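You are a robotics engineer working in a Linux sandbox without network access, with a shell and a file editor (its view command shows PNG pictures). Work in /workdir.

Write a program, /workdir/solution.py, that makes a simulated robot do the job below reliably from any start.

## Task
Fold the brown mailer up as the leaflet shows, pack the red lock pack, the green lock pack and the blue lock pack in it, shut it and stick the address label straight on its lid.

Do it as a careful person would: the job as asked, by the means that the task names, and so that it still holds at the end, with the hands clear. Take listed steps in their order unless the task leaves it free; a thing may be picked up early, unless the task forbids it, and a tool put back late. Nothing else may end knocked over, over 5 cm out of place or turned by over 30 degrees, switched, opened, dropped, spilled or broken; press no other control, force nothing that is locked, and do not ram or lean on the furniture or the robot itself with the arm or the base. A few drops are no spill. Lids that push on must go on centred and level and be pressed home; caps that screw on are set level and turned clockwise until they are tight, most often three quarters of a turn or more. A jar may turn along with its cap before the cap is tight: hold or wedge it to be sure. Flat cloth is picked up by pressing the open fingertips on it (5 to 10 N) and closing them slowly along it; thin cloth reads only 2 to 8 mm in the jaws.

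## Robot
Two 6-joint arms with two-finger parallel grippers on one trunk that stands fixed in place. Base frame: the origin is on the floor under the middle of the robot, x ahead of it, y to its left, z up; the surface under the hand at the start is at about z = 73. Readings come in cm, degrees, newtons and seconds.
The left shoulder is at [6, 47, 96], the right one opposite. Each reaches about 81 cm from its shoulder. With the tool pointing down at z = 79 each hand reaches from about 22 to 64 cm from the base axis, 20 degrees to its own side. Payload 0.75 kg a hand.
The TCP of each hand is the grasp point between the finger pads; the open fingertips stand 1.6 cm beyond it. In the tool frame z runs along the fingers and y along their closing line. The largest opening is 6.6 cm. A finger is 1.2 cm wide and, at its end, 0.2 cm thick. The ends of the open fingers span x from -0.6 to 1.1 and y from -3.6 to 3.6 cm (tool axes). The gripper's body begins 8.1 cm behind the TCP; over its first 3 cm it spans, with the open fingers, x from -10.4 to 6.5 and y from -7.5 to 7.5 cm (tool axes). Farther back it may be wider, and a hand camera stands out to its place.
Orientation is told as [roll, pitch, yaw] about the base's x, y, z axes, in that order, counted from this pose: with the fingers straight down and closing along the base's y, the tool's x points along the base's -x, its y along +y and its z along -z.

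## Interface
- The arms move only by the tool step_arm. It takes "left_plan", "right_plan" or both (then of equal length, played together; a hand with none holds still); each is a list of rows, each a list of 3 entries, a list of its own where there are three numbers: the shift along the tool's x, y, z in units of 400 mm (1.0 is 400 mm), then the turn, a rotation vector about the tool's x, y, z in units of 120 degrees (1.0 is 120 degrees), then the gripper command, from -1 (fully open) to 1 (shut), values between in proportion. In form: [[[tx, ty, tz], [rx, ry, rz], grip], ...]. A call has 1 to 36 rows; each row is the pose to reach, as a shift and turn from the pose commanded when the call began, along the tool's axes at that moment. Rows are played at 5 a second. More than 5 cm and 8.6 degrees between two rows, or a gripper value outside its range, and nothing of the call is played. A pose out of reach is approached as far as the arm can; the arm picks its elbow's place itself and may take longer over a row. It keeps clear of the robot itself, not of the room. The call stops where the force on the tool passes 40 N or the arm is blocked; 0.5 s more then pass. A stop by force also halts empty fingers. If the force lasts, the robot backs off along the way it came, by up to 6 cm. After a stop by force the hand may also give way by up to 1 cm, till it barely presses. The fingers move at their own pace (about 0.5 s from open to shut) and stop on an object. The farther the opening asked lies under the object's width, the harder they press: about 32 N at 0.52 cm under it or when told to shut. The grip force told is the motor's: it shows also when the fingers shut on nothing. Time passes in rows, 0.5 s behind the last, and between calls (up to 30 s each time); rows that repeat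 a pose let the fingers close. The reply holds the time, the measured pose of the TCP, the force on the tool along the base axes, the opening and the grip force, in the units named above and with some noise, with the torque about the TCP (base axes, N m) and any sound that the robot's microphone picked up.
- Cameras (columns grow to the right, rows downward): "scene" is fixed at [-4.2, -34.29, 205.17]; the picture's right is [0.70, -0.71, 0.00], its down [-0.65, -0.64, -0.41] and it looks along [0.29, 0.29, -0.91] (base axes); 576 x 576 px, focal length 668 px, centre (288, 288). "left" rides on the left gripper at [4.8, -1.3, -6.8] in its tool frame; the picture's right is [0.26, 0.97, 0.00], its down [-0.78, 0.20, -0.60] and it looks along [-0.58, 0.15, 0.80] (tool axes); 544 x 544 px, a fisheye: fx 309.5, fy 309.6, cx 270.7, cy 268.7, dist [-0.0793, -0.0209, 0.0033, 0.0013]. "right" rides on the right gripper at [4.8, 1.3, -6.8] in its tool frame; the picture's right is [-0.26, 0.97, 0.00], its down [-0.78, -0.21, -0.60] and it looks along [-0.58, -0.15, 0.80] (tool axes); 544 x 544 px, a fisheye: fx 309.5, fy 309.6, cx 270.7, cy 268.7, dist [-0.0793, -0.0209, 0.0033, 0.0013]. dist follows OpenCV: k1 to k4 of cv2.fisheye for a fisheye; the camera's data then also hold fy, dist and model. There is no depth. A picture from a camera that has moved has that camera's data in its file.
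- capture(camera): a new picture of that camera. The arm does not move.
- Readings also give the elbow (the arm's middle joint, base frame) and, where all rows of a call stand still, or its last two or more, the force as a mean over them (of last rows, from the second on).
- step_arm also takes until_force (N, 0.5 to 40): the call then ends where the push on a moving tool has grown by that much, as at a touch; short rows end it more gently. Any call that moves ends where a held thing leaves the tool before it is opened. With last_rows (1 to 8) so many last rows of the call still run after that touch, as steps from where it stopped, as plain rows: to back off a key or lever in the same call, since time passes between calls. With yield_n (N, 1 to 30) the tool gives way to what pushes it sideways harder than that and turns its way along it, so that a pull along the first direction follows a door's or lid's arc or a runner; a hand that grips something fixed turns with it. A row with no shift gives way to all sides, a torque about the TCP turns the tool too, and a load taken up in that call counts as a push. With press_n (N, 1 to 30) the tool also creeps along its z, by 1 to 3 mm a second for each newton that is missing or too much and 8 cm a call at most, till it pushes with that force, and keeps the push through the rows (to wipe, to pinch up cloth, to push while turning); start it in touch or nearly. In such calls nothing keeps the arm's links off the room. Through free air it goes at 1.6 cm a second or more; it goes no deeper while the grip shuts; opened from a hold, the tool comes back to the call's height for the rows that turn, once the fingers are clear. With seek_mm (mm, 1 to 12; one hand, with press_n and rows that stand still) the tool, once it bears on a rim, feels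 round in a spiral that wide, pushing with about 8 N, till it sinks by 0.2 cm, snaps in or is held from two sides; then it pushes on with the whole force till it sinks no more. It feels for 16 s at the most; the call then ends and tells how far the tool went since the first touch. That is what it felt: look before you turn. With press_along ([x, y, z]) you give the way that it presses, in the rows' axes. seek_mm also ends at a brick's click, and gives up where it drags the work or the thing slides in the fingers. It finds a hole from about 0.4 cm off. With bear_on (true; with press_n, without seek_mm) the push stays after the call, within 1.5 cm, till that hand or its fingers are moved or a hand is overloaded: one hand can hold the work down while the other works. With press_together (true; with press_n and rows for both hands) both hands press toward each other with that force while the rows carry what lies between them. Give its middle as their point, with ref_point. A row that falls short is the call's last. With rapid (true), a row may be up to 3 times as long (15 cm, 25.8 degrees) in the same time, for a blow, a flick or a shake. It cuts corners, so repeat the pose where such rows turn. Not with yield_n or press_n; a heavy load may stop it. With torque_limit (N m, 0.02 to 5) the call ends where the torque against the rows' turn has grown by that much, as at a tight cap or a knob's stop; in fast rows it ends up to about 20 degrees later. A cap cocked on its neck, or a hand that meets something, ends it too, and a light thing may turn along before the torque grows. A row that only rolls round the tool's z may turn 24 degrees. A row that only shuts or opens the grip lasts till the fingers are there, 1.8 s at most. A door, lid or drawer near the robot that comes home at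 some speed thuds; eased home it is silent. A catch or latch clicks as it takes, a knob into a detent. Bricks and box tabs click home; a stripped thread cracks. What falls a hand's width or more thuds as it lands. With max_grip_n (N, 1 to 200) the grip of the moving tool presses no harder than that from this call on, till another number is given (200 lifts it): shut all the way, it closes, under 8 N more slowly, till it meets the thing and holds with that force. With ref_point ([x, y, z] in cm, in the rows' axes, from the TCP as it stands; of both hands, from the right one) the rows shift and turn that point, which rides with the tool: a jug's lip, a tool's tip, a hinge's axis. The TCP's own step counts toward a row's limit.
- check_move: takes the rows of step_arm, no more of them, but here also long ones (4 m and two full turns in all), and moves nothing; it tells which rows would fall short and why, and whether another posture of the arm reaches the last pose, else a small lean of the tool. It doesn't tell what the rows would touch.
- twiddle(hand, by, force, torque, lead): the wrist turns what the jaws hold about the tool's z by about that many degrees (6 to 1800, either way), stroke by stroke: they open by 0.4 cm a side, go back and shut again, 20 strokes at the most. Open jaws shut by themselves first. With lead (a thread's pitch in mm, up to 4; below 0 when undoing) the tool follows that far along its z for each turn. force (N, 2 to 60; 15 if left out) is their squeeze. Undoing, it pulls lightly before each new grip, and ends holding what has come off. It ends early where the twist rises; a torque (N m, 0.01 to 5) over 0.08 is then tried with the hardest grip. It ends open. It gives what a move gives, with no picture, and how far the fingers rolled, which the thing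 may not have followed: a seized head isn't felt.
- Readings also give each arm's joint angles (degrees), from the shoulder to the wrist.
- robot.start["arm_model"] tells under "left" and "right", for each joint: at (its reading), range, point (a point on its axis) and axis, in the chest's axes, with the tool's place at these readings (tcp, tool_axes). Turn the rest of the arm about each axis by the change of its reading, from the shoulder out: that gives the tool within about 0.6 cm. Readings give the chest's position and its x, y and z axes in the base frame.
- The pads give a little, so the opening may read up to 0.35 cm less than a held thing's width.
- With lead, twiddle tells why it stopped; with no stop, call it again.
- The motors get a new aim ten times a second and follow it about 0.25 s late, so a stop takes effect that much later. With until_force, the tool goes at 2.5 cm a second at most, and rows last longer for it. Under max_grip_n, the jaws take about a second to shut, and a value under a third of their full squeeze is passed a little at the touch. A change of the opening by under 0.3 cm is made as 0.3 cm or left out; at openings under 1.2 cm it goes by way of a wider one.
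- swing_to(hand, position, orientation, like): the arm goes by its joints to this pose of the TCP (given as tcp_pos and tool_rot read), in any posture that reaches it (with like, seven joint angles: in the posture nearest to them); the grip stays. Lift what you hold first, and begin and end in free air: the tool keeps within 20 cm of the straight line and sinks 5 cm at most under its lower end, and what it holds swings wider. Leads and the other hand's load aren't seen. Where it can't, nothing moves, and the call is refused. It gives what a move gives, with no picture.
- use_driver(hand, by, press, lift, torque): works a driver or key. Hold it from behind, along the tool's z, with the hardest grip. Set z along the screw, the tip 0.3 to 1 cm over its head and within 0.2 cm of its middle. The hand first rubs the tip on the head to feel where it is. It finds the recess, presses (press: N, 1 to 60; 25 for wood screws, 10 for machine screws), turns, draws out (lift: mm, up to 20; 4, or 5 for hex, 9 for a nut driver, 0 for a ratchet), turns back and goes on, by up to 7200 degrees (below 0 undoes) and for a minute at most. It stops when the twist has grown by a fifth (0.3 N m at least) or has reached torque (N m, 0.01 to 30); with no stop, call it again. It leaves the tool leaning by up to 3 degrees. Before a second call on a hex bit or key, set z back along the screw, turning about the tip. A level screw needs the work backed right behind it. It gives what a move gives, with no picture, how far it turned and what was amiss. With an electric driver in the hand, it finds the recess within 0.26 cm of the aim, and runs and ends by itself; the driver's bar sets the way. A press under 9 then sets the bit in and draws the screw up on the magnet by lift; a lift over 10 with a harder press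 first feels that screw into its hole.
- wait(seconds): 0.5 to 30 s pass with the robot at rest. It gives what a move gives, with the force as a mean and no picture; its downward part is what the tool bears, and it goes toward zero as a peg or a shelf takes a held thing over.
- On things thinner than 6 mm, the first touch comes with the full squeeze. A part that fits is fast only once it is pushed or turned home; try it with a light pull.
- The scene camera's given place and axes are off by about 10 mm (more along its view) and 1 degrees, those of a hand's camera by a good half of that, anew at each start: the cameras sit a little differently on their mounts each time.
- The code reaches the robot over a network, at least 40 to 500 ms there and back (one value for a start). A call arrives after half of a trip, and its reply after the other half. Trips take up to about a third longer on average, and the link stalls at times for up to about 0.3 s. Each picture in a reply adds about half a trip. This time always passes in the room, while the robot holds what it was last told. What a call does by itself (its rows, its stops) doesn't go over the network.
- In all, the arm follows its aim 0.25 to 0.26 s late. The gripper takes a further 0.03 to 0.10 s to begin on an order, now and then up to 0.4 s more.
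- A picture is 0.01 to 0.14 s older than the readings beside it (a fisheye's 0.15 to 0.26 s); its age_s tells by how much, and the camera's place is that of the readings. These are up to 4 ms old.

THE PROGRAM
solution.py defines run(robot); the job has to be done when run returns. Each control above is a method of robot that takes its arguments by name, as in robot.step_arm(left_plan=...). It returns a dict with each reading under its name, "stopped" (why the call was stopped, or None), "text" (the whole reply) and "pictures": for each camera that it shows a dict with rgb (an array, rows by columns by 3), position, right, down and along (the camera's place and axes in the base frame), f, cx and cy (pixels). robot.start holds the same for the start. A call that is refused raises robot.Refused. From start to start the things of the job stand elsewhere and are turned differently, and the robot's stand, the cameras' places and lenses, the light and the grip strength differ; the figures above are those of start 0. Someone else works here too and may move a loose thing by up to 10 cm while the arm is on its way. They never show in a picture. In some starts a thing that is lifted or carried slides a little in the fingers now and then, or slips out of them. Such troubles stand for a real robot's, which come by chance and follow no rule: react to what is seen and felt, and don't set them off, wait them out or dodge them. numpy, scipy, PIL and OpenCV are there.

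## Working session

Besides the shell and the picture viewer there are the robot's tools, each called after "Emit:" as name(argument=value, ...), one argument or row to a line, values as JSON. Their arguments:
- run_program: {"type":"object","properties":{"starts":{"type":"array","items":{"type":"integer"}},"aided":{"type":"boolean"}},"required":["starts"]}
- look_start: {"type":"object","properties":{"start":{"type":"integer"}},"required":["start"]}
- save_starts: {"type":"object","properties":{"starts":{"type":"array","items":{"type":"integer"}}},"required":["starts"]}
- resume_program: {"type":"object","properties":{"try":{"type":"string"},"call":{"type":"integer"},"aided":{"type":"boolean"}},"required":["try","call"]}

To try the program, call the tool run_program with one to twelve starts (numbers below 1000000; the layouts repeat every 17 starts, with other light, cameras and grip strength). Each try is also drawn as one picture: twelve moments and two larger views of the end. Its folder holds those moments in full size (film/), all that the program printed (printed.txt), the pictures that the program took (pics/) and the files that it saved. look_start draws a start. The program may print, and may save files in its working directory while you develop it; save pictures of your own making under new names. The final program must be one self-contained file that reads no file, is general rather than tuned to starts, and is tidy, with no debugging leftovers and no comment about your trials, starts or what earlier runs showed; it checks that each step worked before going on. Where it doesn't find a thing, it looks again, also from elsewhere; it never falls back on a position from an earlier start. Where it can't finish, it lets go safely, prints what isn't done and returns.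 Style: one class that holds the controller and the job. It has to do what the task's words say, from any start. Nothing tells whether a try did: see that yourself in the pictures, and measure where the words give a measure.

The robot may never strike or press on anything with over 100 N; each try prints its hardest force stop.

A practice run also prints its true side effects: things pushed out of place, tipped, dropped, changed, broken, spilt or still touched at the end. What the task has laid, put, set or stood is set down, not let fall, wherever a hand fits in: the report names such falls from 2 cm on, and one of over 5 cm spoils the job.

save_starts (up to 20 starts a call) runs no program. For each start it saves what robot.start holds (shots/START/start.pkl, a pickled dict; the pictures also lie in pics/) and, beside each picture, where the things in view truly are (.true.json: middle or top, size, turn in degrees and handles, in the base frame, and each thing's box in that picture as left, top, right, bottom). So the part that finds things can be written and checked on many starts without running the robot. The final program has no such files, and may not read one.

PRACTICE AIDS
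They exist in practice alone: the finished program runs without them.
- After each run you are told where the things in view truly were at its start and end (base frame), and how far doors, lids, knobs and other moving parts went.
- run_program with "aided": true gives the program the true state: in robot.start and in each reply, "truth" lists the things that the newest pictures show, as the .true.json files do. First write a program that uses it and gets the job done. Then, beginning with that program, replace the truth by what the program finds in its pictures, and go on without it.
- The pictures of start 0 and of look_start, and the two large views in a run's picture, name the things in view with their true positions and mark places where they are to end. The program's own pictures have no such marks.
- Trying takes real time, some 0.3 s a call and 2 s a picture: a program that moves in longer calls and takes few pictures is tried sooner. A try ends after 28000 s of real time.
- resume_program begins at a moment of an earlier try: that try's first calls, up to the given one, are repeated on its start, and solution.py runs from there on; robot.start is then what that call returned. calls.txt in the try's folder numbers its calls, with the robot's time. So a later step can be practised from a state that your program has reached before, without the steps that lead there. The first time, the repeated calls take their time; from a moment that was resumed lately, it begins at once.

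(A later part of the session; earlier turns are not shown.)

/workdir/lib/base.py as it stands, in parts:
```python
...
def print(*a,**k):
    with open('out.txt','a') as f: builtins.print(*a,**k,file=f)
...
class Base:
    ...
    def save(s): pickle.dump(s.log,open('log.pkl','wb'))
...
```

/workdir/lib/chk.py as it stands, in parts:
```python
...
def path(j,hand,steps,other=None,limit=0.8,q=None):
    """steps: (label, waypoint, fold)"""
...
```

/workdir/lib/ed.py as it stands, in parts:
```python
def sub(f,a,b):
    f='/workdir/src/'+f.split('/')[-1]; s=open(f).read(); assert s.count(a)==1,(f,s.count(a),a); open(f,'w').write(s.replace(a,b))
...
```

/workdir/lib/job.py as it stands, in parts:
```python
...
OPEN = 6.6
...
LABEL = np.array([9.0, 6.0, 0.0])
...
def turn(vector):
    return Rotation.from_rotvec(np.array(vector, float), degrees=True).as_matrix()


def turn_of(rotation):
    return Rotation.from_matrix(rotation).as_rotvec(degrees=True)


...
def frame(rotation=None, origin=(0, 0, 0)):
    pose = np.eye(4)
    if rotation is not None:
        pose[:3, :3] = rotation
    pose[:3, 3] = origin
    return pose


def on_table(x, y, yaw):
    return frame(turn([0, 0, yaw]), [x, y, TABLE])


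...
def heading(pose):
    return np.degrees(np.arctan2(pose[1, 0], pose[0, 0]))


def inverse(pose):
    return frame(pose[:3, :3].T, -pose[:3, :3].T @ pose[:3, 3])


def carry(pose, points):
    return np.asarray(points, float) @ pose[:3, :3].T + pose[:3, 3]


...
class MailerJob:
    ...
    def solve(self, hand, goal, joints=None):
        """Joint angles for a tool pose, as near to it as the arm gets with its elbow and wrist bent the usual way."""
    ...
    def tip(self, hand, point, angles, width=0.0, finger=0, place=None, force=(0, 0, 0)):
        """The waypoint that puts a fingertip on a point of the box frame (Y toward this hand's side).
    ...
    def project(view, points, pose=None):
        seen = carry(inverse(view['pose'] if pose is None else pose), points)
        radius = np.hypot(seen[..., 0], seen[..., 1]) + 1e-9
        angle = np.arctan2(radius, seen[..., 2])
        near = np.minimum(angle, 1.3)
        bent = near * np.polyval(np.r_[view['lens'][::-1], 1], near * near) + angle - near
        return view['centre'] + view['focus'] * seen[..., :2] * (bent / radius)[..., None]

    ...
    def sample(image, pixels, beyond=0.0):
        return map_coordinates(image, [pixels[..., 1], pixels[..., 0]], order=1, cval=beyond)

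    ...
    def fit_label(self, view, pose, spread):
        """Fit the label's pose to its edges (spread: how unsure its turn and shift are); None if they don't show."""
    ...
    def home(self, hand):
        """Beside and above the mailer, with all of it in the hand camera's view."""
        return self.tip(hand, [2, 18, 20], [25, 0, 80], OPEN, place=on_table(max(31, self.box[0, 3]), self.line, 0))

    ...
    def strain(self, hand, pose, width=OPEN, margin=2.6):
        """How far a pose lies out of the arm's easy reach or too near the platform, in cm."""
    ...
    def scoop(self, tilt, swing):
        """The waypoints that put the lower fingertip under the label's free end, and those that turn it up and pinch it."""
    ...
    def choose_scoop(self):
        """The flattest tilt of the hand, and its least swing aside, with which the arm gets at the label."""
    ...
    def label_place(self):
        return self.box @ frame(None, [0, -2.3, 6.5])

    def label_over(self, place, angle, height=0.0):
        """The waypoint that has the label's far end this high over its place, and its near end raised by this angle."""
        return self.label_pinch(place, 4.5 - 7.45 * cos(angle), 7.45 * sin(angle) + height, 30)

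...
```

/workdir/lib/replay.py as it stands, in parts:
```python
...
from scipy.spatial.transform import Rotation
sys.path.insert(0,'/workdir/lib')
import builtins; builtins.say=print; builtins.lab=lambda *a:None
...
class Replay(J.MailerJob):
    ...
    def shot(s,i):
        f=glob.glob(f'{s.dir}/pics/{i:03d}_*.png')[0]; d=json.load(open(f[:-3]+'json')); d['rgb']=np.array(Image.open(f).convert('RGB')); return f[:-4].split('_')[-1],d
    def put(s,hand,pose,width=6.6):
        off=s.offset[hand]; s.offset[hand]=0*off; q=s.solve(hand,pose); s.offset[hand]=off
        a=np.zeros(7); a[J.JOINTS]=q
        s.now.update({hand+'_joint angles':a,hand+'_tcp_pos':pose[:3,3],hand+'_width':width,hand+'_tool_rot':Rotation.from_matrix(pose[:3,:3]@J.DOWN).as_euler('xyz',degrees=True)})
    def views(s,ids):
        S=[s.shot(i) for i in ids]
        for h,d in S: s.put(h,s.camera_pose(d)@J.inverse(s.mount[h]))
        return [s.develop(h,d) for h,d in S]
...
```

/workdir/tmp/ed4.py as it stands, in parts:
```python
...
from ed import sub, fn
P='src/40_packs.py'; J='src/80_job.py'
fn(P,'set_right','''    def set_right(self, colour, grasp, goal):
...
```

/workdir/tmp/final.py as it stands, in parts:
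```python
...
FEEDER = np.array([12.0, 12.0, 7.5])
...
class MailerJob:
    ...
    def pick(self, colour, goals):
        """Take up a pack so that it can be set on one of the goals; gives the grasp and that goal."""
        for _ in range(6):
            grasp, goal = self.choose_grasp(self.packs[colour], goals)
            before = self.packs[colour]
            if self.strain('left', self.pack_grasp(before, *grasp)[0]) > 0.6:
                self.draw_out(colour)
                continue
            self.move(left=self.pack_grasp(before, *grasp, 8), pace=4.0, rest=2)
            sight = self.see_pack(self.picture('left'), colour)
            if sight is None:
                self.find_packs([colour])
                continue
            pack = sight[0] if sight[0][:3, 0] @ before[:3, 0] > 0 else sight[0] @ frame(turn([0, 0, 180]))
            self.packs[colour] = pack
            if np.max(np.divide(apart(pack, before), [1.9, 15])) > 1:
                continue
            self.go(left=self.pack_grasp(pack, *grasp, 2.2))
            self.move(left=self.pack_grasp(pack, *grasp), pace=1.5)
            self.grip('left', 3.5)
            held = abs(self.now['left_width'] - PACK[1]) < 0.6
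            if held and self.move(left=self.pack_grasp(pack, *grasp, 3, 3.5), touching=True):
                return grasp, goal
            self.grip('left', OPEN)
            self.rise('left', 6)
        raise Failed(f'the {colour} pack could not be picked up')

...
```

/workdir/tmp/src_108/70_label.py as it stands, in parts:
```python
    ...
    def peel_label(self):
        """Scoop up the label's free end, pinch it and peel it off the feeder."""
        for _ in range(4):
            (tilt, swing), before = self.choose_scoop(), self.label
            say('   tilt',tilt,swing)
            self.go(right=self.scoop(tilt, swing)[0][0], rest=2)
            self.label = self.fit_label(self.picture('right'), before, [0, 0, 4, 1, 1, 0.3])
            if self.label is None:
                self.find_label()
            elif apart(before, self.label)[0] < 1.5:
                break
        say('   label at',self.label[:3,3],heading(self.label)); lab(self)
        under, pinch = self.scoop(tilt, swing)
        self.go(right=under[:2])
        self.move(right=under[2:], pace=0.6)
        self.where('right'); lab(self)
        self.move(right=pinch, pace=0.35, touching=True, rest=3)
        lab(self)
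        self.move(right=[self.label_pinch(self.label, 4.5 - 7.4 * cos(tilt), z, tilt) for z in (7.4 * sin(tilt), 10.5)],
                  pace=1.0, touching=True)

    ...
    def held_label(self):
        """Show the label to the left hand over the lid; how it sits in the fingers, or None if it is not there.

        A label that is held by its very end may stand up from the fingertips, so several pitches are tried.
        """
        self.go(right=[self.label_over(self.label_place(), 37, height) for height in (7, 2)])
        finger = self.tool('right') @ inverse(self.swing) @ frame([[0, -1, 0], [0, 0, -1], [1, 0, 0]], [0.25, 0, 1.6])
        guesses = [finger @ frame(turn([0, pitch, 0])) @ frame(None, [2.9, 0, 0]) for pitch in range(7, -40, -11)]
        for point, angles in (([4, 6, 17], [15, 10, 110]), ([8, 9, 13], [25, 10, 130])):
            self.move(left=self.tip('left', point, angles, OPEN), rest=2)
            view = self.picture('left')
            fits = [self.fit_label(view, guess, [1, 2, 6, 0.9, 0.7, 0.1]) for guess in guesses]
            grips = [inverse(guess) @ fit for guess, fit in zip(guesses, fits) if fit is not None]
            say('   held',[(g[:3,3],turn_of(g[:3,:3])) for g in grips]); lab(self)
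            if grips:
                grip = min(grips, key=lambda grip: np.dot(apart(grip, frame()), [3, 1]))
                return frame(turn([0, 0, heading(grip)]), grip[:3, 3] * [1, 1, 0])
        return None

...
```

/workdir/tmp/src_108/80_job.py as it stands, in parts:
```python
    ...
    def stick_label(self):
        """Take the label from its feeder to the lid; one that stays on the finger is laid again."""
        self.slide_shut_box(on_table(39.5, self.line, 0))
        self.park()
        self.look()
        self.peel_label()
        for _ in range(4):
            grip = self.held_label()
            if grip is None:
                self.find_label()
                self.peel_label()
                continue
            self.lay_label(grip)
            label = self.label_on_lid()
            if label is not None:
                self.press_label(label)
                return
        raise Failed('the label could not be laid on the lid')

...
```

View /workdir/tmp/b.png

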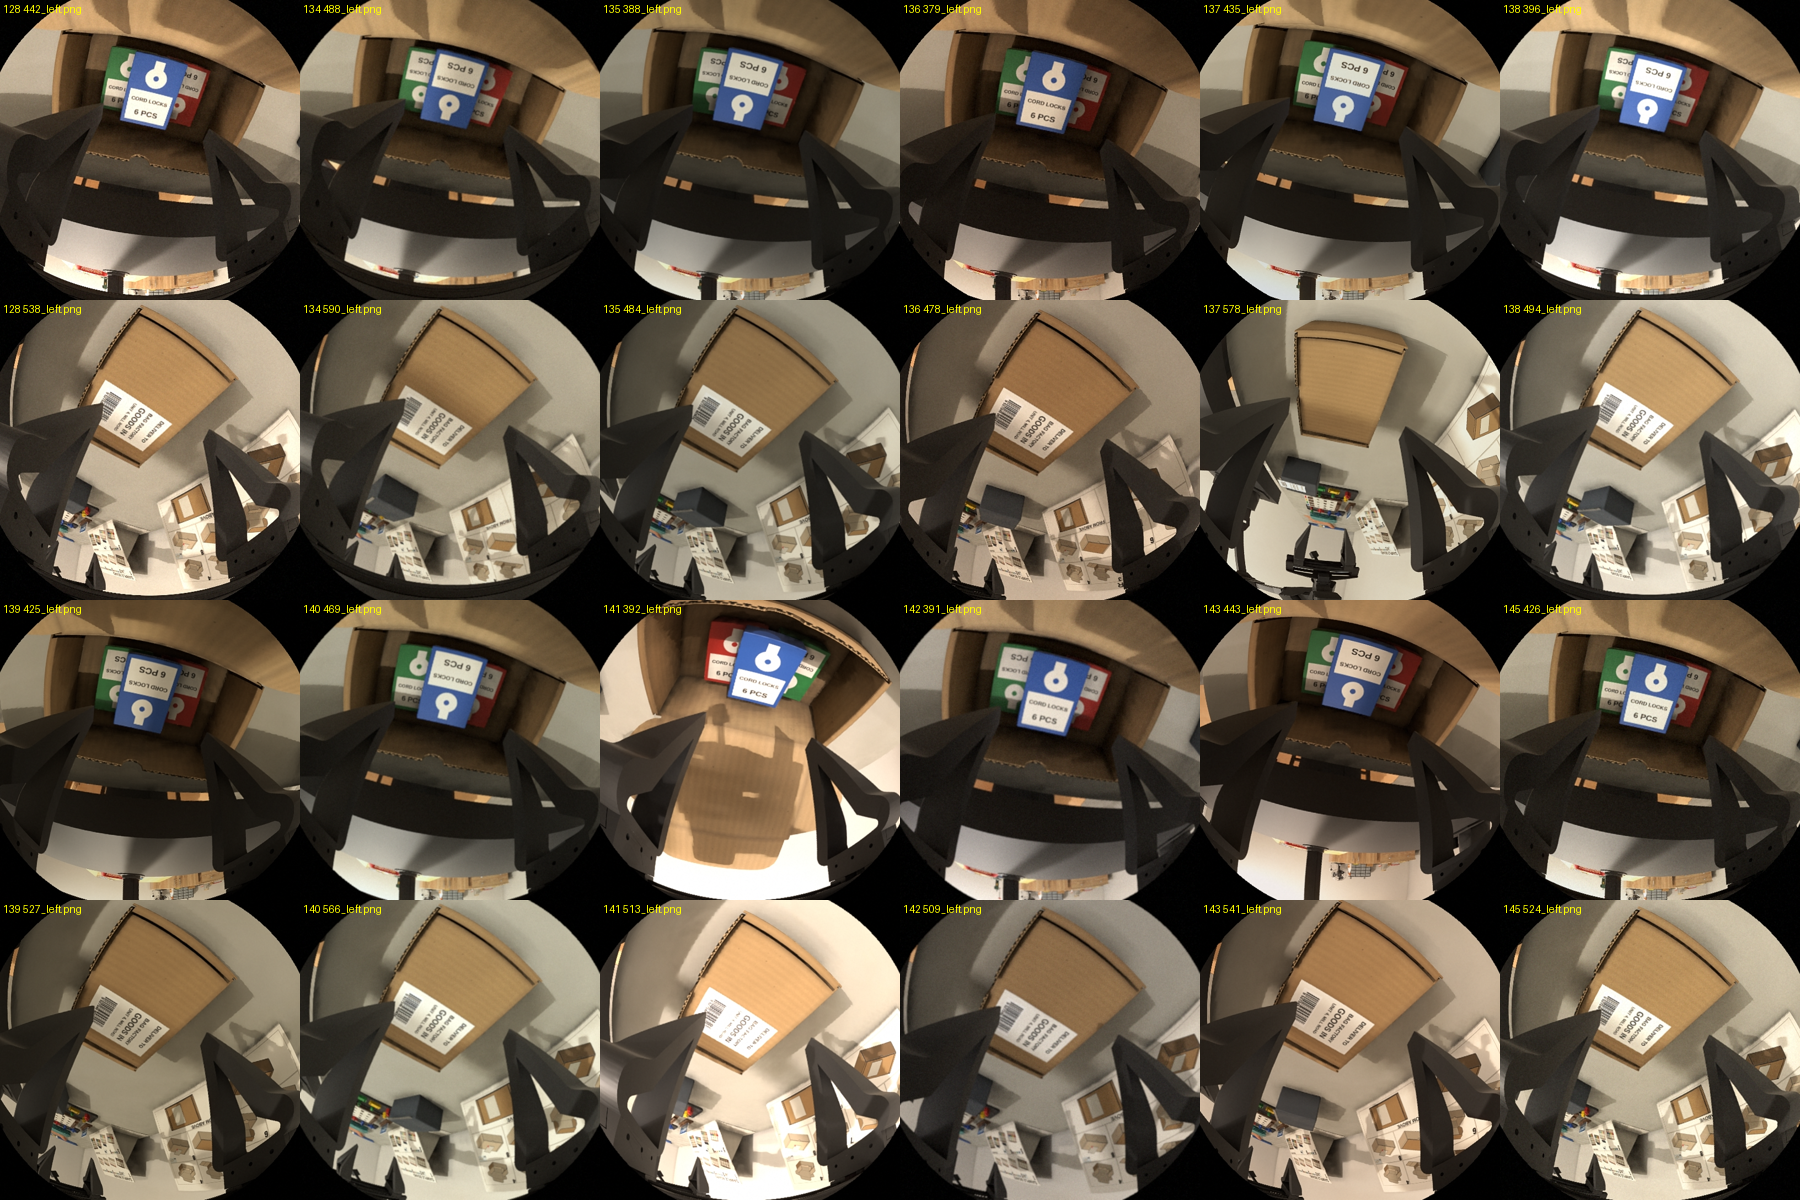

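View /workdir/tmp/a.png

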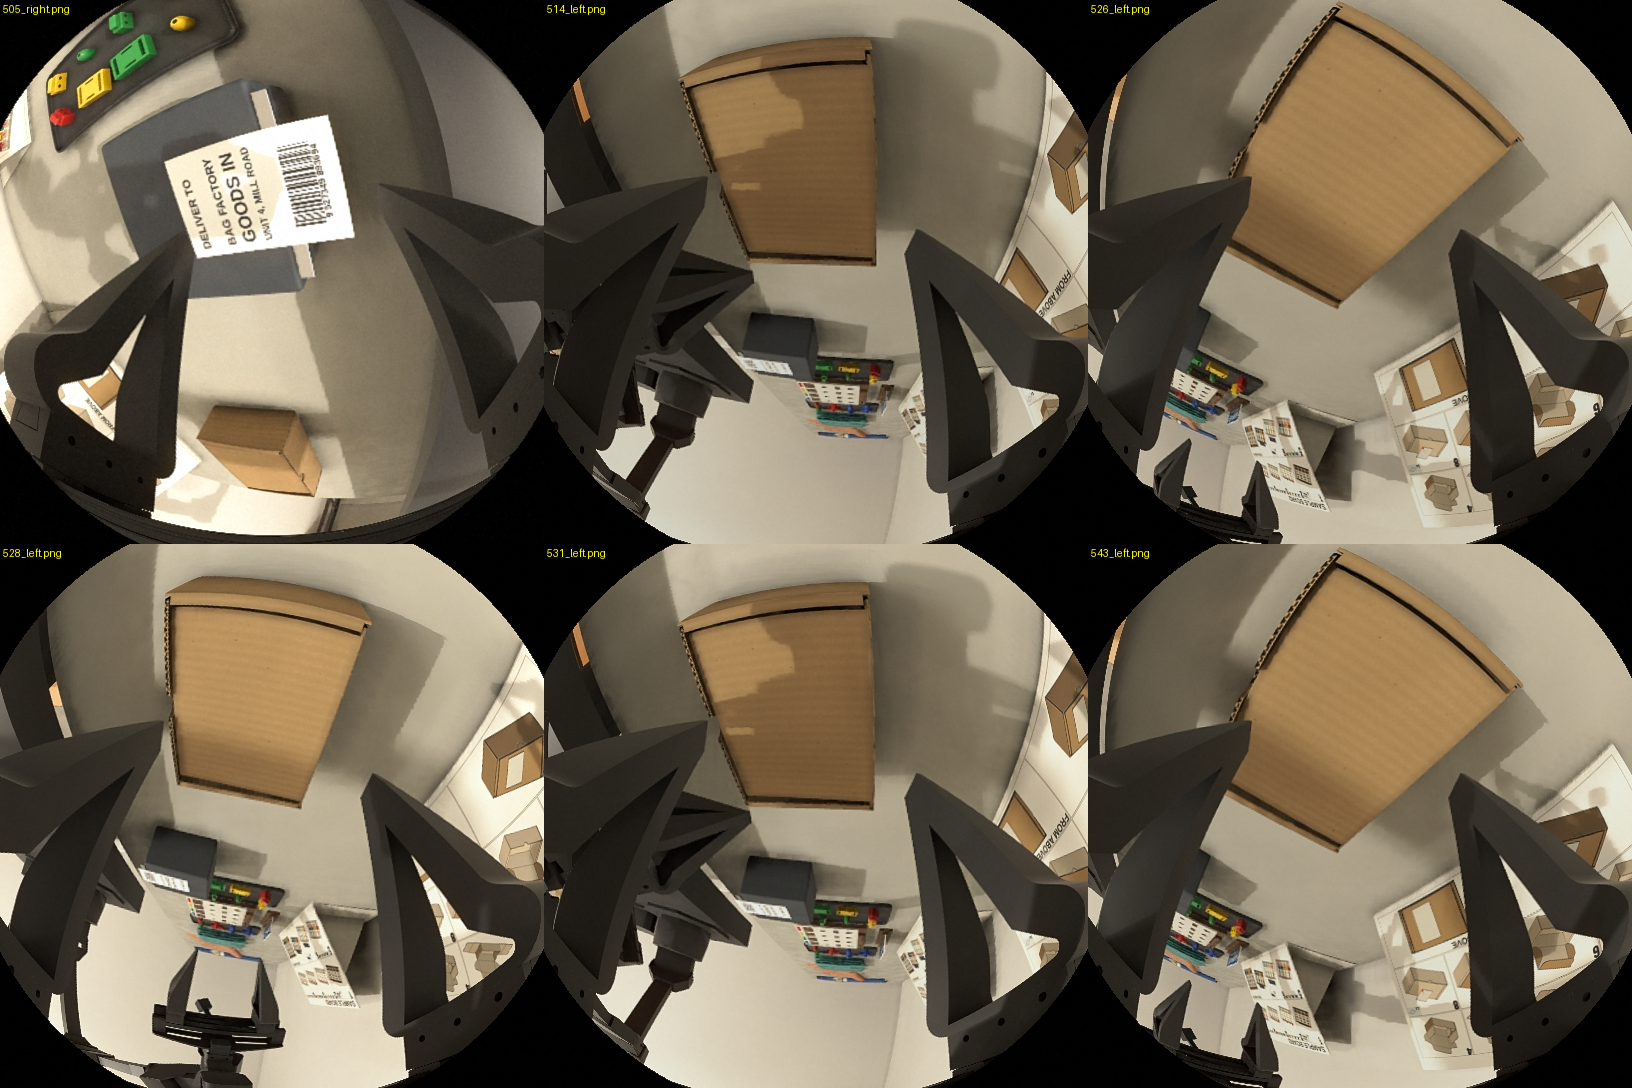

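```bash
cd /workdir && sed -n '/def spot_label/,$p' src/25_things.py; ls shots | tr '\n' ' '; echo; ls runs | grep -E "start(1|18|35|52|69|86|103|120)$" | tr '\n' ' '; sed -n 452,475p runs/109_start137/calls.txt | tr '\n' ';'
```

```text
    def spot_label(self, view):
        """Roughly where a view shows the white label on the dark top of its feeder, or None."""
        xs, ys = np.arange(10, 70, 0.25), np.arange(-62, -12, 0.25)
        grid = np.stack(np.meshgrid(xs, ys, TABLE + FEEDER[2], indexing='ij'), -1)[:, :, 0]
        pixels = self.project(view, grid)
        light = np.where(self.sample(view['hidden'], pixels, 1) > 0.5, np.nan, self.sample(view['light'], pixels))
        light = light.astype(np.float32)
        sides = [[(x, s * 2.6, x, s * 4.2) for x in np.linspace(-1, 4, 6)] for s in (1, -1)]
        sides += [[(4.0, y, x, y) for y in (-2.2, 0, 2.2) for x in (5.5, 8)],
                  [(x, y, 5.5, y) for x in (-4.1, -1.5) for y in (-2.6, 0, 2.6)]]
        best, most = None, 0.45
        for yaw in range(-75, 76, 5):
            def at(x, y):
                a, b = np.round(4 * turn([0, 0, yaw])[:2, :2] @ [x, y]).astype(int) + 40
                return light[a:a + len(xs) - 80, b:b + len(ys) - 80]

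            score = np.min([np.mean([np.minimum(at(*p[:2]) - at(*p[2:]), 1.5) for p in side], 0) for side in sides], 0)
            score = gaussian_filter(np.nan_to_num(score), 1)
            if score.max() > most:
                a, b = np.unravel_index(score.argmax(), score.shape)
                best, most = frame(turn([0, 0, yaw]), grid[a + 40, b + 40]), score.max()
        return best

    def fit_label(self, view, pose, spread):
        """Fit the label's pose to its edges (spread: how unsure its turn and shift are); None if they don't show."""
        ends = LABEL / 2 * [[1, 1, 0], [-1, 1, 0], [-1, -1, 0], [1, -1, 0], [1, 1, 0]]
        rim = np.concatenate([np.linspace(a, b, 17)[1:-1] for a, b in zip(ends, ends[1:])])
        outward = np.repeat([[0, 1, 0], [-1, 0, 0], [0, -1, 0], [1, 0, 0]], 15, 0)
        unprinted = cv2.morphologyEx(view['light'], cv2.MORPH_CLOSE, np.ones((9, 9), np.uint8))
        white = np.where(view['hidden'] > 0.5, np.nan, unprinted - 0.7 * view['card'])

        def moved(x):
            return pose @ frame(turn(x[:3] * spread[:3]), x[3:] * spread[3:])

        def contrast(x):
            points = carry(moved(x), rim + np.array([-0.8, -0.35, 0.35])[:, None, None] * outward)
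            deep, inner, outer = self.sample(white, self.project(view, points), np.nan)
            return np.nansum(np.clip(np.minimum(deep, inner) - outer, -0.3, 0.3))

        def misses(x):
            miss = ((self.project(view, carry(moved(x), rim)) - edge) * normal).sum(1)
            return np.r_[miss * found / scale, x]

        spread, shifts = np.array(spread, float), np.linspace(-2, 2, 13)
        x = max((np.array([0, 0, yaw, a, b, 0]) for yaw in np.linspace(-2, 2, 7) for a in shifts for b in shifts), key=contrast)
        for reach in (12, 8, 5, 3):
            pixels, ahead, beside = (self.project(view, carry(moved(x), rim + 0.1 * step))
                                     for step in (0, np.cross(UP, outward), outward))
            normal = unit(ahead - pixels)[:, ::-1] * [1, -1]
            normal *= np.sign(((beside - pixels) * normal).sum(1))[:, None]
            steps = np.arange(-reach - 3, reach + 3.1, 0.5)
            line = self.sample(white, pixels[:, None] + steps[:, None] * normal[:, None], np.nan)
            drop = np.nan_to_num(np.minimum(line[:, :-12] - line[:, 12:], line[:, 3:-9] - line[:, 9:-3]))
            drop *= line[:, :-12] > np.percentile(np.nan_to_num(line[:, 0]), 75) - 0.45
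            best = (drop * (1 - 0.4 * (steps[6:-6] / reach) ** 2)).argmax(1)
            edge, found = pixels + steps[6:-6][best][:, None] * normal, drop[np.arange(len(rim)), best] > 0.08
            scale = max(1.0, reach / 4)
            x = least_squares(misses, x, loss='cauchy').x
        good = (found & (np.abs(misses(x)[:-6]) < 1.5)).reshape(4, 15).sum(1)
        return moved(x) if good.sum() >= 22 and min(good[0], good[2], max(good[1], good[3])) >= 4 else None
0 1 10 100 104 105 107 11 112 114 118 12 128 13 14 15 16 2 3 4 5 6 7 8 9 
091_start1 093_start1 094_start18 095_start1 096_start18 097_start35 098_start35 099_start35 100_start69 101_start103 105_start120 452 1021.8 s step_arm;453 1021.9 s capture;454 1023.3 s step_arm;455 1025.0 s step_arm;456 1028.4 s step_arm;457 1031.4 s step_arm;458 1034.8 s step_arm;459 1035.7 s step_arm;460 1036.5 s step_arm;461 1038.7 s step_arm;462 1038.8 s capture;463 1040.5 s step_arm;464 1043.1 s step_arm;465 1047.7 s step_arm;466 1050.6 s step_arm;467 1052.6 s step_arm;468 1057.0 s step_arm;469 1058.4 s step_arm;470 1062.3 s step_arm;471 1065.9 s step_arm;472 1068.1 s step_arm;473 1068.2 s capture;474 1070.2 s step_arm;475 1070.4 s capture;
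```

Emit:
save_starts(
  starts=[137,139,134,141,143],
)

```text
shots/137: start.pkl, pics/000_scene.true.json, pics/000_right.true.json, pics/000_left.true.json
shots/139: start.pkl, pics/000_scene.true.json, pics/000_right.true.json, pics/000_left.true.json
shots/134: start.pkl, pics/000_scene.true.json, pics/000_right.true.json, pics/000_left.true.json
shots/141: start.pkl, pics/000_scene.true.json, pics/000_right.true.json, pics/000_left.true.json
shots/143: start.pkl, pics/000_scene.true.json, pics/000_right.true.json, pics/000_left.true.json
```

```bash
cd /workdir && ls runs/109_start137/pics | grep png | head -20 | tr '\n' ' '; cat > tmp/r17.py <<'E'
import sys; sys.path.insert(0,'/workdir/lib')
from replay import *
from job import *
import cv2
j=Replay('109_137'); j.line=0.9
j.box=on_table(39.9,0.7,0)
print(j.offset)
v=j.views([505])[0]
lab0=j.fit_label(v,frame(turn([0,0,-3]),[26.6,-35.8,80.5]),[0,0,4,1,1,0.3]); print('label',lab0[:3,3],heading(lab0))
j.label=lab0; c=j.choose_scoop(); print('scoop',c)
under,pinch=j.scoop(*c)
for w in under+pinch: print(np.round(j.strain('right',w[0],w[1],1.0),2), j.solve('right',w[0]), w[0][:3,3], round(w[1],1))
w=j.label_over(j.label_place(),37,2)
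v=None
def hold(i):
    j.put('right',j.reading('right',w[0]) if hasattr(j,'reading') else w[0],0.0)
    v=j.views([i])[0]
    finger=w[0]@inverse(j.swing)@frame([[0,-1,0],[0,0,-1],[1,0,0]],[0.25,0,1.6])
    guesses=[finger@frame(turn([0,p,0]))@frame(None,[2.9,0,0]) for p in range(7,-40,-11)]
    im=v['rgb'].copy()
    for g in guesses:
        f=j.fit_label(v,g,[1,2,6,0.9,0.7,0.1])
        print(i,None if f is None else ((inverse(g)@f)[:3,3],turn_of((inverse(g)@f)[:3,:3])))
        if f is not None:
            p=j.project(v,carry(f,LABEL/2*[[1,1,0],[-1,1,0],[-1,-1,0],[1,-1,0]])); cv2.polylines(im,[np.round(p).astype(np.int32)],True,(0,255,0))
    return im
Image.fromarray(np.hstack([hold(514),hold(531)])).save('/workdir/tmp/a.png')
E
python3 tmp/r17.py 2>&1 | tail -24; grep -n "'card'\|'light'" src/20_vision.py | head
```

```text
000_left.png 000_right.png 000_scene.png 002_left.png 003_right.png 006_left.png 007_right.png 009_left.png 010_right.png 013_left.png 014_right.png 016_left.png 017_right.png 020_left.png 022_right.png 025_left.png 042_left.png 060_left.png 075_left.png 076_right.png    calibrated [ 0.2 -0.2 -0.7  0.6 -0.8  1.   0.2 -0.4] [1.2 1.4 1.  1.8 0.8 1.1 2.  1.  0.8 1.3] {'left': array([ 1.17,  0.54, -0.57, -2.13, -0.42,  1.44]), 'right': array([-0.7 , -0.01, -0.37,  1.99,  1.01,  0.58])} {'left': array([0.09, 0.26, 0.34]), 'right': array([-0.42,  0.2 , -0.76])}
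adjust True
{'left': array([ 1.17,  0.54, -0.57, -2.13, -0.42,  1.44]), 'right': array([-0.7 , -0.01, -0.37,  1.99,  1.01,  0.58])}
label [ 26.45 -35.97  81.06] -2.698306488765479
scoop (76, 12)
0.0 [ 51.67 -12.97 147.19 -24.09  50.28 -17.94] [ 23.28 -35.24  86.71] 6.6
0.04 [ 49.82  -4.72 148.8  -28.73  40.91 -13.33] [ 24.12 -35.28  83.15] 6.6
0.44 [ 49.03  -1.14 149.05 -31.27  37.37 -10.91] [ 24.49 -35.3   81.76] 6.6
0.0 [ 47.17  -0.53 147.88 -31.34  37.34 -12.79] [ 25.39 -35.34  81.86] 6.6
0.0 [ 48.4   -2.93 148.26 -29.76  39.42 -13.5 ] [ 24.79 -35.31  82.65] 4.9
0.0 [ 51.37  -6.05 149.45 -28.03  41.94 -12.6 ] [ 23.42 -35.25  83.43] 1.5
0.0 [ 51.88  -8.53 149.05 -26.52  44.64 -14.11] [ 23.19 -35.24  84.45] 0.0
514 None
514 None
514 (array([-0.18, -3.02,  0.01]), array([ -7.16, -23.27,   9.42]))
514 None
514 None
531 None
531 None
531 None
531 None
531 None
18:        view['light'] = smooth.mean(-1)
25:        view['card'] = (np.clip((warm - 0.08) / 0.24, 0, 1) * np.clip((0.62 * warm + 0.14 - red) / 0.08, 0, 1)
26:                        * np.clip((view['light'] - 2.9) / 0.3, 0, 1))
37:        clear = (self.sample(view['hidden'], pixels, 1) < 0.5) & (self.sample(view['light'], pixels) > 4.2)
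172:        card, light = self.sample(view['card'], line), self.sample(view['light'], line)
234:            evidence = np.where(view['hidden'] > 0.5, 0, 2 * view['card'] - 1)
254:            mask = np.zeros(view['card'].shape, np.uint8)
257:            total += ((2 * view['card'] - 1) * (1 - view['hidden']))[mask > 0].sum()
291:        light = np.max([view['light'] for view in views], 0)
```

View /workdir/tmp/a.png

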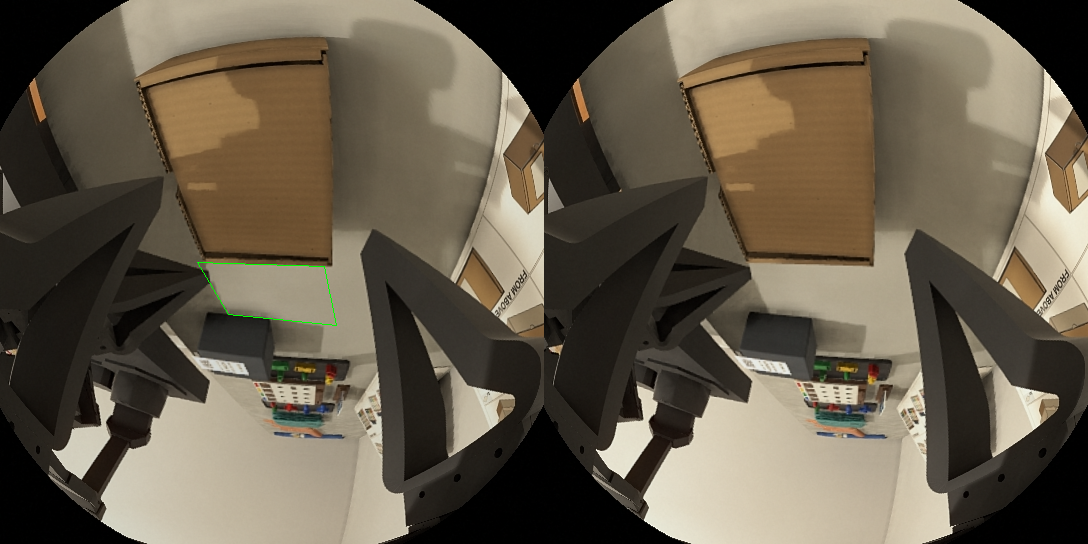

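Emit:
save_starts(
  starts=[135,136,138,140,142,145,124,125,126,127,129,130,131,132,133],
)

```text
shots/135: start.pkl, pics/000_scene.true.json, pics/000_right.true.json, pics/000_left.true.json
shots/136: start.pkl, pics/000_scene.true.json, pics/000_right.true.json, pics/000_left.true.json
shots/138: start.pkl, pics/000_scene.true.json, pics/000_right.true.json, pics/000_left.true.json
shots/140: start.pkl, pics/000_scene.true.json, pics/000_right.true.json, pics/000_left.true.json
shots/142: start.pkl, pics/000_scene.true.json, pics/000_right.true.json, pics/000_left.true.json
shots/145: start.pkl, pics/000_scene.true.json, pics/000_right.true.json, pics/000_left.true.json
shots/124: start.pkl, pics/000_scene.true.json, pics/000_right.true.json, pics/000_left.true.json
shots/125: start.pkl, pics/000_scene.true.json, pics/000_right.true.json, pics/000_left.true.json
shots/126: start.pkl, pics/000_scene.true.json, pics/000_right.true.json, pics/000_left.true.json
shots/127: start.pkl, pics/000_scene.true.json, pics/000_right.true.json, pics/000_left.true.json
shots/129: start.pkl, pics/000_scene.true.json, pics/000_right.true.json, pics/000_left.true.json
shots/130: start.pkl, pics/000_scene.true.json, pics/000_right.true.json, pics/000_left.true.json
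shots/131: start.pkl, pics/000_scene.true.json, pics/000_right.true.json, pics/000_left.true.json
shots/132: start.pkl, pics/000_scene.true.json, pics/000_right.true.json, pics/000_left.true.json
shots/133: start.pkl, pics/000_scene.true.json, pics/000_right.true.json, pics/000_left.true.json
```

```bash
cd /workdir && nproc; cat > tmp/r18.py <<'E'
import os; os.environ['OMP_NUM_THREADS']='1'; os.environ['OPENBLAS_NUM_THREADS']='1'
import sys; sys.path.insert(0,'/workdir/lib')
from replay import *
from job import *
import cv2, builtins
builtins.say=lambda *a:None
from multiprocessing import Pool
def printed(j,v,f):
    pts=j.project(v,carry(f,[[x,y,0] for x in np.linspace(-3.5,3.5,36) for y in np.linspace(-2.2,2.2,23)]))
    ink=cv2.morphologyEx(v['light'],cv2.MORPH_BLACKHAT,np.ones((9,9),np.uint8))
    k=j.sample(ink,pts)[j.sample(v['hidden'],pts,1)<0.5]
    return [round(float((k>t).mean()),2) for t in (0.05,0.1,0.2)]
def one(name):
    j=Replay(name); j.line=0.9
    fs=sorted(glob.glob(j.dir+'/pics/*_right.png')); last=int(os.path.basename(fs[-1])[:3])
    ids=[i for i in j.ids if i>last]
    ids=ids[:1] if name!='109_137' else [514,531,548,564]
    out=[]
    for i in ids:
        h,d=j.shot(i); j.put('right',j.home('right')[0]); v=j.views([i])[0]
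        j.box=frame(); 
        w=j.tip('left',[4,6,17],[15,10,110],OPEN)[0]
        b=v['pose']@inverse(j.mount['left'])@inverse(w); j.box=on_table(*b[:2,3],heading(b))
        j.swing=frame(); w=j.label_over(j.label_place(),37,2)
        j.put('right',w[0],0.0); v=j.views([i])[0]
        finger=w[0]@frame([[0,-1,0],[0,0,-1],[1,0,0]],[0.25,0,1.6])
        G=[finger@frame(turn([0,p,0]))@frame(None,[2.9,0,0]) for p in range(7,-40,-11)]
        F=[j.fit_label(v,g,[1,2,6,0.9,0.7,0.1]) for g in G]
        out.append(f"{name} {i} "+' '.join('-' if f is None else f"y{(inverse(g)@f)[1,3]:.1f}{printed(j,v,f)}" for g,f in zip(G,F)))
    return '\n'.join(out)
names=['109_137']+[f'109_{k}' for k in (128,134,135,136,138,139,140,141,142,143,145)]+[f'107_{k}' for k in (114,118,124,125,126,127,129,130,131,132,133)]
with Pool(min(12,os.cpu_count())) as p:
    for r in p.imap(one,names): print(r,flush=True)
E
time timeout 240 python3 tmp/r18.py 2>&1 | grep -v "^adjust"
```

```text
2
109_137 514 - - - - -
109_137 531 - - - - -
109_137 548 - - - - -
109_137 564 - - - - -
109_128 519 y-0.3[0.53, 0.45, 0.32] y-0.3[0.53, 0.45, 0.32] y1.0[0.5, 0.44, 0.32] - -
109_134 571 y-0.1[0.47, 0.39, 0.23] y0.0[0.47, 0.39, 0.24] y1.0[0.46, 0.37, 0.22] y1.5[0.48, 0.38, 0.21] -
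109_135 465 y0.5[0.47, 0.4, 0.27] y0.6[0.48, 0.39, 0.28] y1.5[0.46, 0.4, 0.26] y1.9[0.47, 0.39, 0.25] -
109_136 459 y-0.4[0.46, 0.42, 0.32] y-0.3[0.45, 0.42, 0.33] y0.3[0.47, 0.4, 0.3] y0.9[0.43, 0.38, 0.3] y0.2[0.25, 0.21, 0.15]
109_138 473 - y0.6[0.45, 0.37, 0.26] y1.2[0.43, 0.36, 0.25] - -
109_139 507 y0.3[0.41, 0.36, 0.26] y0.6[0.42, 0.36, 0.26] y0.8[0.4, 0.35, 0.26] y1.0[0.39, 0.34, 0.27] y-0.7[0.02, 0.02, 0.01]
109_140 548 y0.7[0.43, 0.37, 0.24] y0.7[0.45, 0.37, 0.24] y0.7[0.44, 0.38, 0.24] - -
109_141 494 y0.2[0.46, 0.38, 0.24] y0.4[0.45, 0.39, 0.25] - - -
109_142 490 y0.2[0.44, 0.35, 0.19] y0.3[0.43, 0.36, 0.18] y0.2[0.44, 0.36, 0.19] - -
109_143 521 y0.4[0.52, 0.44, 0.33] y0.4[0.52, 0.44, 0.33] y1.5[0.48, 0.4, 0.29] - -
109_145 505 y-0.6[0.51, 0.44, 0.32] y-0.6[0.52, 0.45, 0.32] y0.8[0.5, 0.46, 0.3] - -
107_114 532 y1.6[0.47, 0.38, 0.26] y1.5[0.44, 0.37, 0.27] - y-1.8[0.02, 0.02, 0.01] y-1.0[0.02, 0.02, 0.01]
107_118 518 y-0.0[0.49, 0.42, 0.29] y0.0[0.49, 0.43, 0.29] y0.0[0.5, 0.42, 0.29] y-0.1[0.49, 0.41, 0.29] -
107_124 532 y0.2[0.45, 0.38, 0.25] y0.3[0.45, 0.38, 0.25] y1.4[0.42, 0.35, 0.21] - -
107_125 464 y0.5[0.49, 0.42, 0.29] y0.5[0.48, 0.41, 0.28] y1.2[0.48, 0.4, 0.25] - -
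107_126 518 y-0.5[0.47, 0.4, 0.25] y-0.4[0.48, 0.4, 0.24] y0.7[0.45, 0.36, 0.22] y1.3[0.47, 0.35, 0.2] -
107_127 448 y-0.5[0.48, 0.43, 0.31] y-0.4[0.49, 0.43, 0.3] y-0.5[0.49, 0.43, 0.3] y-0.5[0.51, 0.41, 0.29] y-0.7[0.49, 0.42, 0.29]
107_129 583 y0.2[0.46, 0.39, 0.23] y0.3[0.45, 0.39, 0.24] y0.3[0.46, 0.38, 0.24] - -
107_130 468 y-0.3[0.47, 0.38, 0.23] y-0.3[0.46, 0.38, 0.23] y1.0[0.44, 0.35, 0.2] - -
107_131 456 y0.2[0.47, 0.43, 0.3] y0.1[0.47, 0.42, 0.3] y0.1[0.47, 0.42, 0.3] y1.4[0.48, 0.39, 0.26] -
107_132 496 y0.5[0.48, 0.41, 0.27] y0.4[0.47, 0.41, 0.27] y1.6[0.45, 0.37, 0.24] - -
107_133 524 - - - - -
real	0m46.881s
user	1m27.450s
sys	0m0.779s
```

```bash
cd /workdir && python3 - <<'E'
import sys; sys.path.insert(0,'lib')
from ed import *
s=open('src/25_things.py').read()
s=s.rstrip('\n')+'''

    def printed(self, view, label):
        """Whether print shows within a label's outline, as it does not on a bright patch of the table."""
        pixels = self.project(view, carry(label, [[x, y, 0] for x in np.linspace(-3.5, 3.5, 36) for y in np.linspace(-2.2, 2.2, 23)]))
        ink = self.sample(cv2.morphologyEx(view['light'], cv2.MORPH_BLACKHAT, np.ones((9, 9), np.uint8)), pixels) > 0.1
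        clear = self.sample(view['hidden'], pixels, 1) < 0.5
        return (ink & clear).sum() > 0.15 * clear.sum()
'''
open('src/25_things.py','w').write(s)
sub('src/70_label.py',"for guess, fit in zip(guesses, fits) if fit is not None]","for guess, fit in zip(guesses, fits) if fit is not None and self.printed(view, fit)]")
sub('src/80_job.py','''one that stays on the finger is laid again."""''','''one that stays on the feeder or the finger is tried again."""''')
sub('src/80_job.py','''        for _ in range(4):
            grip = self.held_label()''','''        for _ in range(6):
            grip = self.held_label()''')
E
./mk.sh; sed -i "s/print(i,None if f is None else ((inverse(g)@f)\[:3,3\],turn_of((inverse(g)@f)\[:3,:3\])))/print(i,None if f is None else ((inverse(g)@f)[:3,3],'printed',j.printed(v,f)))/" tmp/r17.py
cat >> tmp/r17.py <<'E'
j.label=frame(turn([0,0,-1]),[28.15,-35.97,81.06]); print('scoop for the shifted label',j.choose_scoop(),FEEDER)
E
python3 tmp/r17.py 2>&1 | tail -11 | grep -v None
sed -i 's/{printed(j,v,f)}/:{j.printed(v,f)}/; s/ids=ids\[:1\] if/ids=ids[:2 if name=="107_133" else 1] if/' tmp/r18.py; timeout 200 python3 tmp/r18.py 2>&1 | grep -v "^adjust"
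python3 final.py; python3 -m py_compile solution.py && diff tmp/sol_108.py solution.py; cp solution.py tmp/sol_110.py; rm -rf tmp/src_110; cp -r src tmp/src_110
```

```text
514 (array([-0.18, -3.02,  0.01]), 'printed', np.False_)
scoop for the shifted label (72, 12) [12.  12.   7.5]
109_137 514 - - - - -
109_137 531 - - - - -
109_137 548 - - - - -
109_137 564 - - - - -
109_128 519 y-0.3:True y-0.3:True y1.0:True - -
109_134 571 y-0.1:True y0.0:True y1.0:True y1.5:True -
109_135 465 y0.5:True y0.6:True y1.5:True y1.9:True -
109_136 459 y-0.4:True y-0.3:True y0.3:True y0.9:True y0.2:True
109_138 473 - y0.6:True y1.2:True - -
109_139 507 y0.3:True y0.6:True y0.8:True y1.0:True y-0.7:False
109_140 548 y0.7:True y0.7:True y0.7:True - -
109_141 494 y0.2:True y0.4:True - - -
109_142 490 y0.2:True y0.3:True y0.2:True - -
109_143 521 y0.4:True y0.4:True y1.5:True - -
109_145 505 y-0.6:True y-0.6:True y0.8:True - -
107_114 532 y1.6:True y1.5:True - y-1.8:False y-1.0:False
107_118 518 y-0.0:True y0.0:True y0.0:True y-0.1:True -
107_124 532 y0.2:True y0.3:True y1.4:True - -
107_125 464 y0.5:True y0.5:True y1.2:True - -
107_126 518 y-0.5:True y-0.4:True y0.7:True y1.3:True -
107_127 448 y-0.5:True y-0.4:True y-0.5:True y-0.5:True y-0.7:True
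107_129 583 y0.2:True y0.3:True y0.3:True - -
107_130 468 y-0.3:True y-0.3:True y1.0:True - -
107_131 456 y0.2:True y0.1:True y0.1:True y1.4:True -
107_132 496 y0.5:True y0.4:True y1.6:True - -
107_133 524 - - - - -
107_133 536 - - - - -
903a904,910
>     def printed(self, view, label):
>         """Whether print shows within a label's outline, as it does not on a bright patch of the table."""
>         pixels = self.project(view, carry(label, [[x, y, 0] for x in np.linspace(-3.5, 3.5, 36) for y in np.linspace(-2.2, 2.2, 23)]))
>         ink = self.sample(cv2.morphologyEx(view['light'], cv2.MORPH_BLACKHAT, np.ones((9, 9), np.uint8)), pixels) > 0.1
>         clear = self.sample(view['hidden'], pixels, 1) < 0.5
>         return (ink & clear).sum() > 0.15 * clear.sum()
> 
1798c1805
<             grips = [inverse(guess) @ fit for guess, fit in zip(guesses, fits) if fit is not None]
---
>             grips = [inverse(guess) @ fit for guess, fit in zip(guesses, fits) if fit is not None and self.printed(view, fit)]
2070c2077
<         """Take the label from its feeder to the lid; one that stays on the finger is laid again."""
---
>         """Take the label from its feeder to the lid; one that stays on the feeder or the finger is tried again."""
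2075c2082
<         for _ in range(4):
---
>         for _ in range(6):
```

```bash
cd /workdir && cat > tmp/r19.py <<'E'
import sys; sys.path.insert(0,'/workdir/lib')
from replay import *
from job import *
import cv2
j=Replay('107_133'); print(j.ids[-8:])
j.put('right',j.home('right')[0]); v=j.views([524])[0]
w=j.tip('left',[4,6,17],[15,10,110],OPEN,place=frame())[0]
b=v['pose']@inverse(j.mount['left'])@inverse(w); j.box=on_table(*b[:2,3],heading(b)); print(j.box[:3,3],heading(j.box))
ims=[]
for swing in (0,12,24,-12):
    end,aside=np.array([0.25,0,1.6]),turn([0,swing,0]); j.swing=frame(aside,end-aside@end)
    w=j.label_over(j.label_place(),37,2); j.put('right',w[0],0.0); v=j.views([524])[0]
    finger=w[0]@inverse(j.swing)@frame([[0,-1,0],[0,0,-1],[1,0,0]],[0.25,0,1.6])
    G=[finger@frame(turn([0,p,0]))@frame(None,[2.9,0,0]) for p in range(7,-40,-11)]
    F=[j.fit_label(v,g,[1,2,6,0.9,0.7,0.1]) for g in G]
    print(swing,['-' if f is None else ((inverse(g)@f)[:3,3].round(1).tolist(),bool(j.printed(v,f))) for g,f in zip(G,F)],'guess printed',[bool(j.printed(v,g)) for g in G])
    im=v['rgb'].copy()
    for f,c in [(g,(255,0,0)) for g in G[:1]]+[(f,(0,255,0)) for f in F if f is not None]:
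        p=j.project(v,carry(f,LABEL/2*[[1,1,0],[-1,1,0],[-1,-1,0],[1,-1,0]])); cv2.polylines(im,[np.round(p).astype(np.int32)],True,c)
    ims.append(im)
Image.fromarray(np.hstack(ims[:2])).save('/workdir/tmp/a.png')
E
python3 tmp/r19.py 2>&1 | tail -6
```

```text
[505, 506, 511, 512, 514, 524, 536, 544]
[40.15  0.23 73.  ] 0.7690568731745219
0 ['-', '-', '-', '-', '-'] guess printed [True, True, True, False, False]
12 ['-', '-', ([-0.7, 2.0, -0.0], True), '-', '-'] guess printed [True, True, True, False, False]
24 [([-0.3, 1.2, 0.1], True), ([-0.4, 1.4, -0.2], True), ([-0.7, 2.0, -0.0], True), '-', '-'] guess printed [True, True, True, False, False]
-12 ['-', '-', '-', '-', '-'] guess printed [True, True, True, False, False]
```

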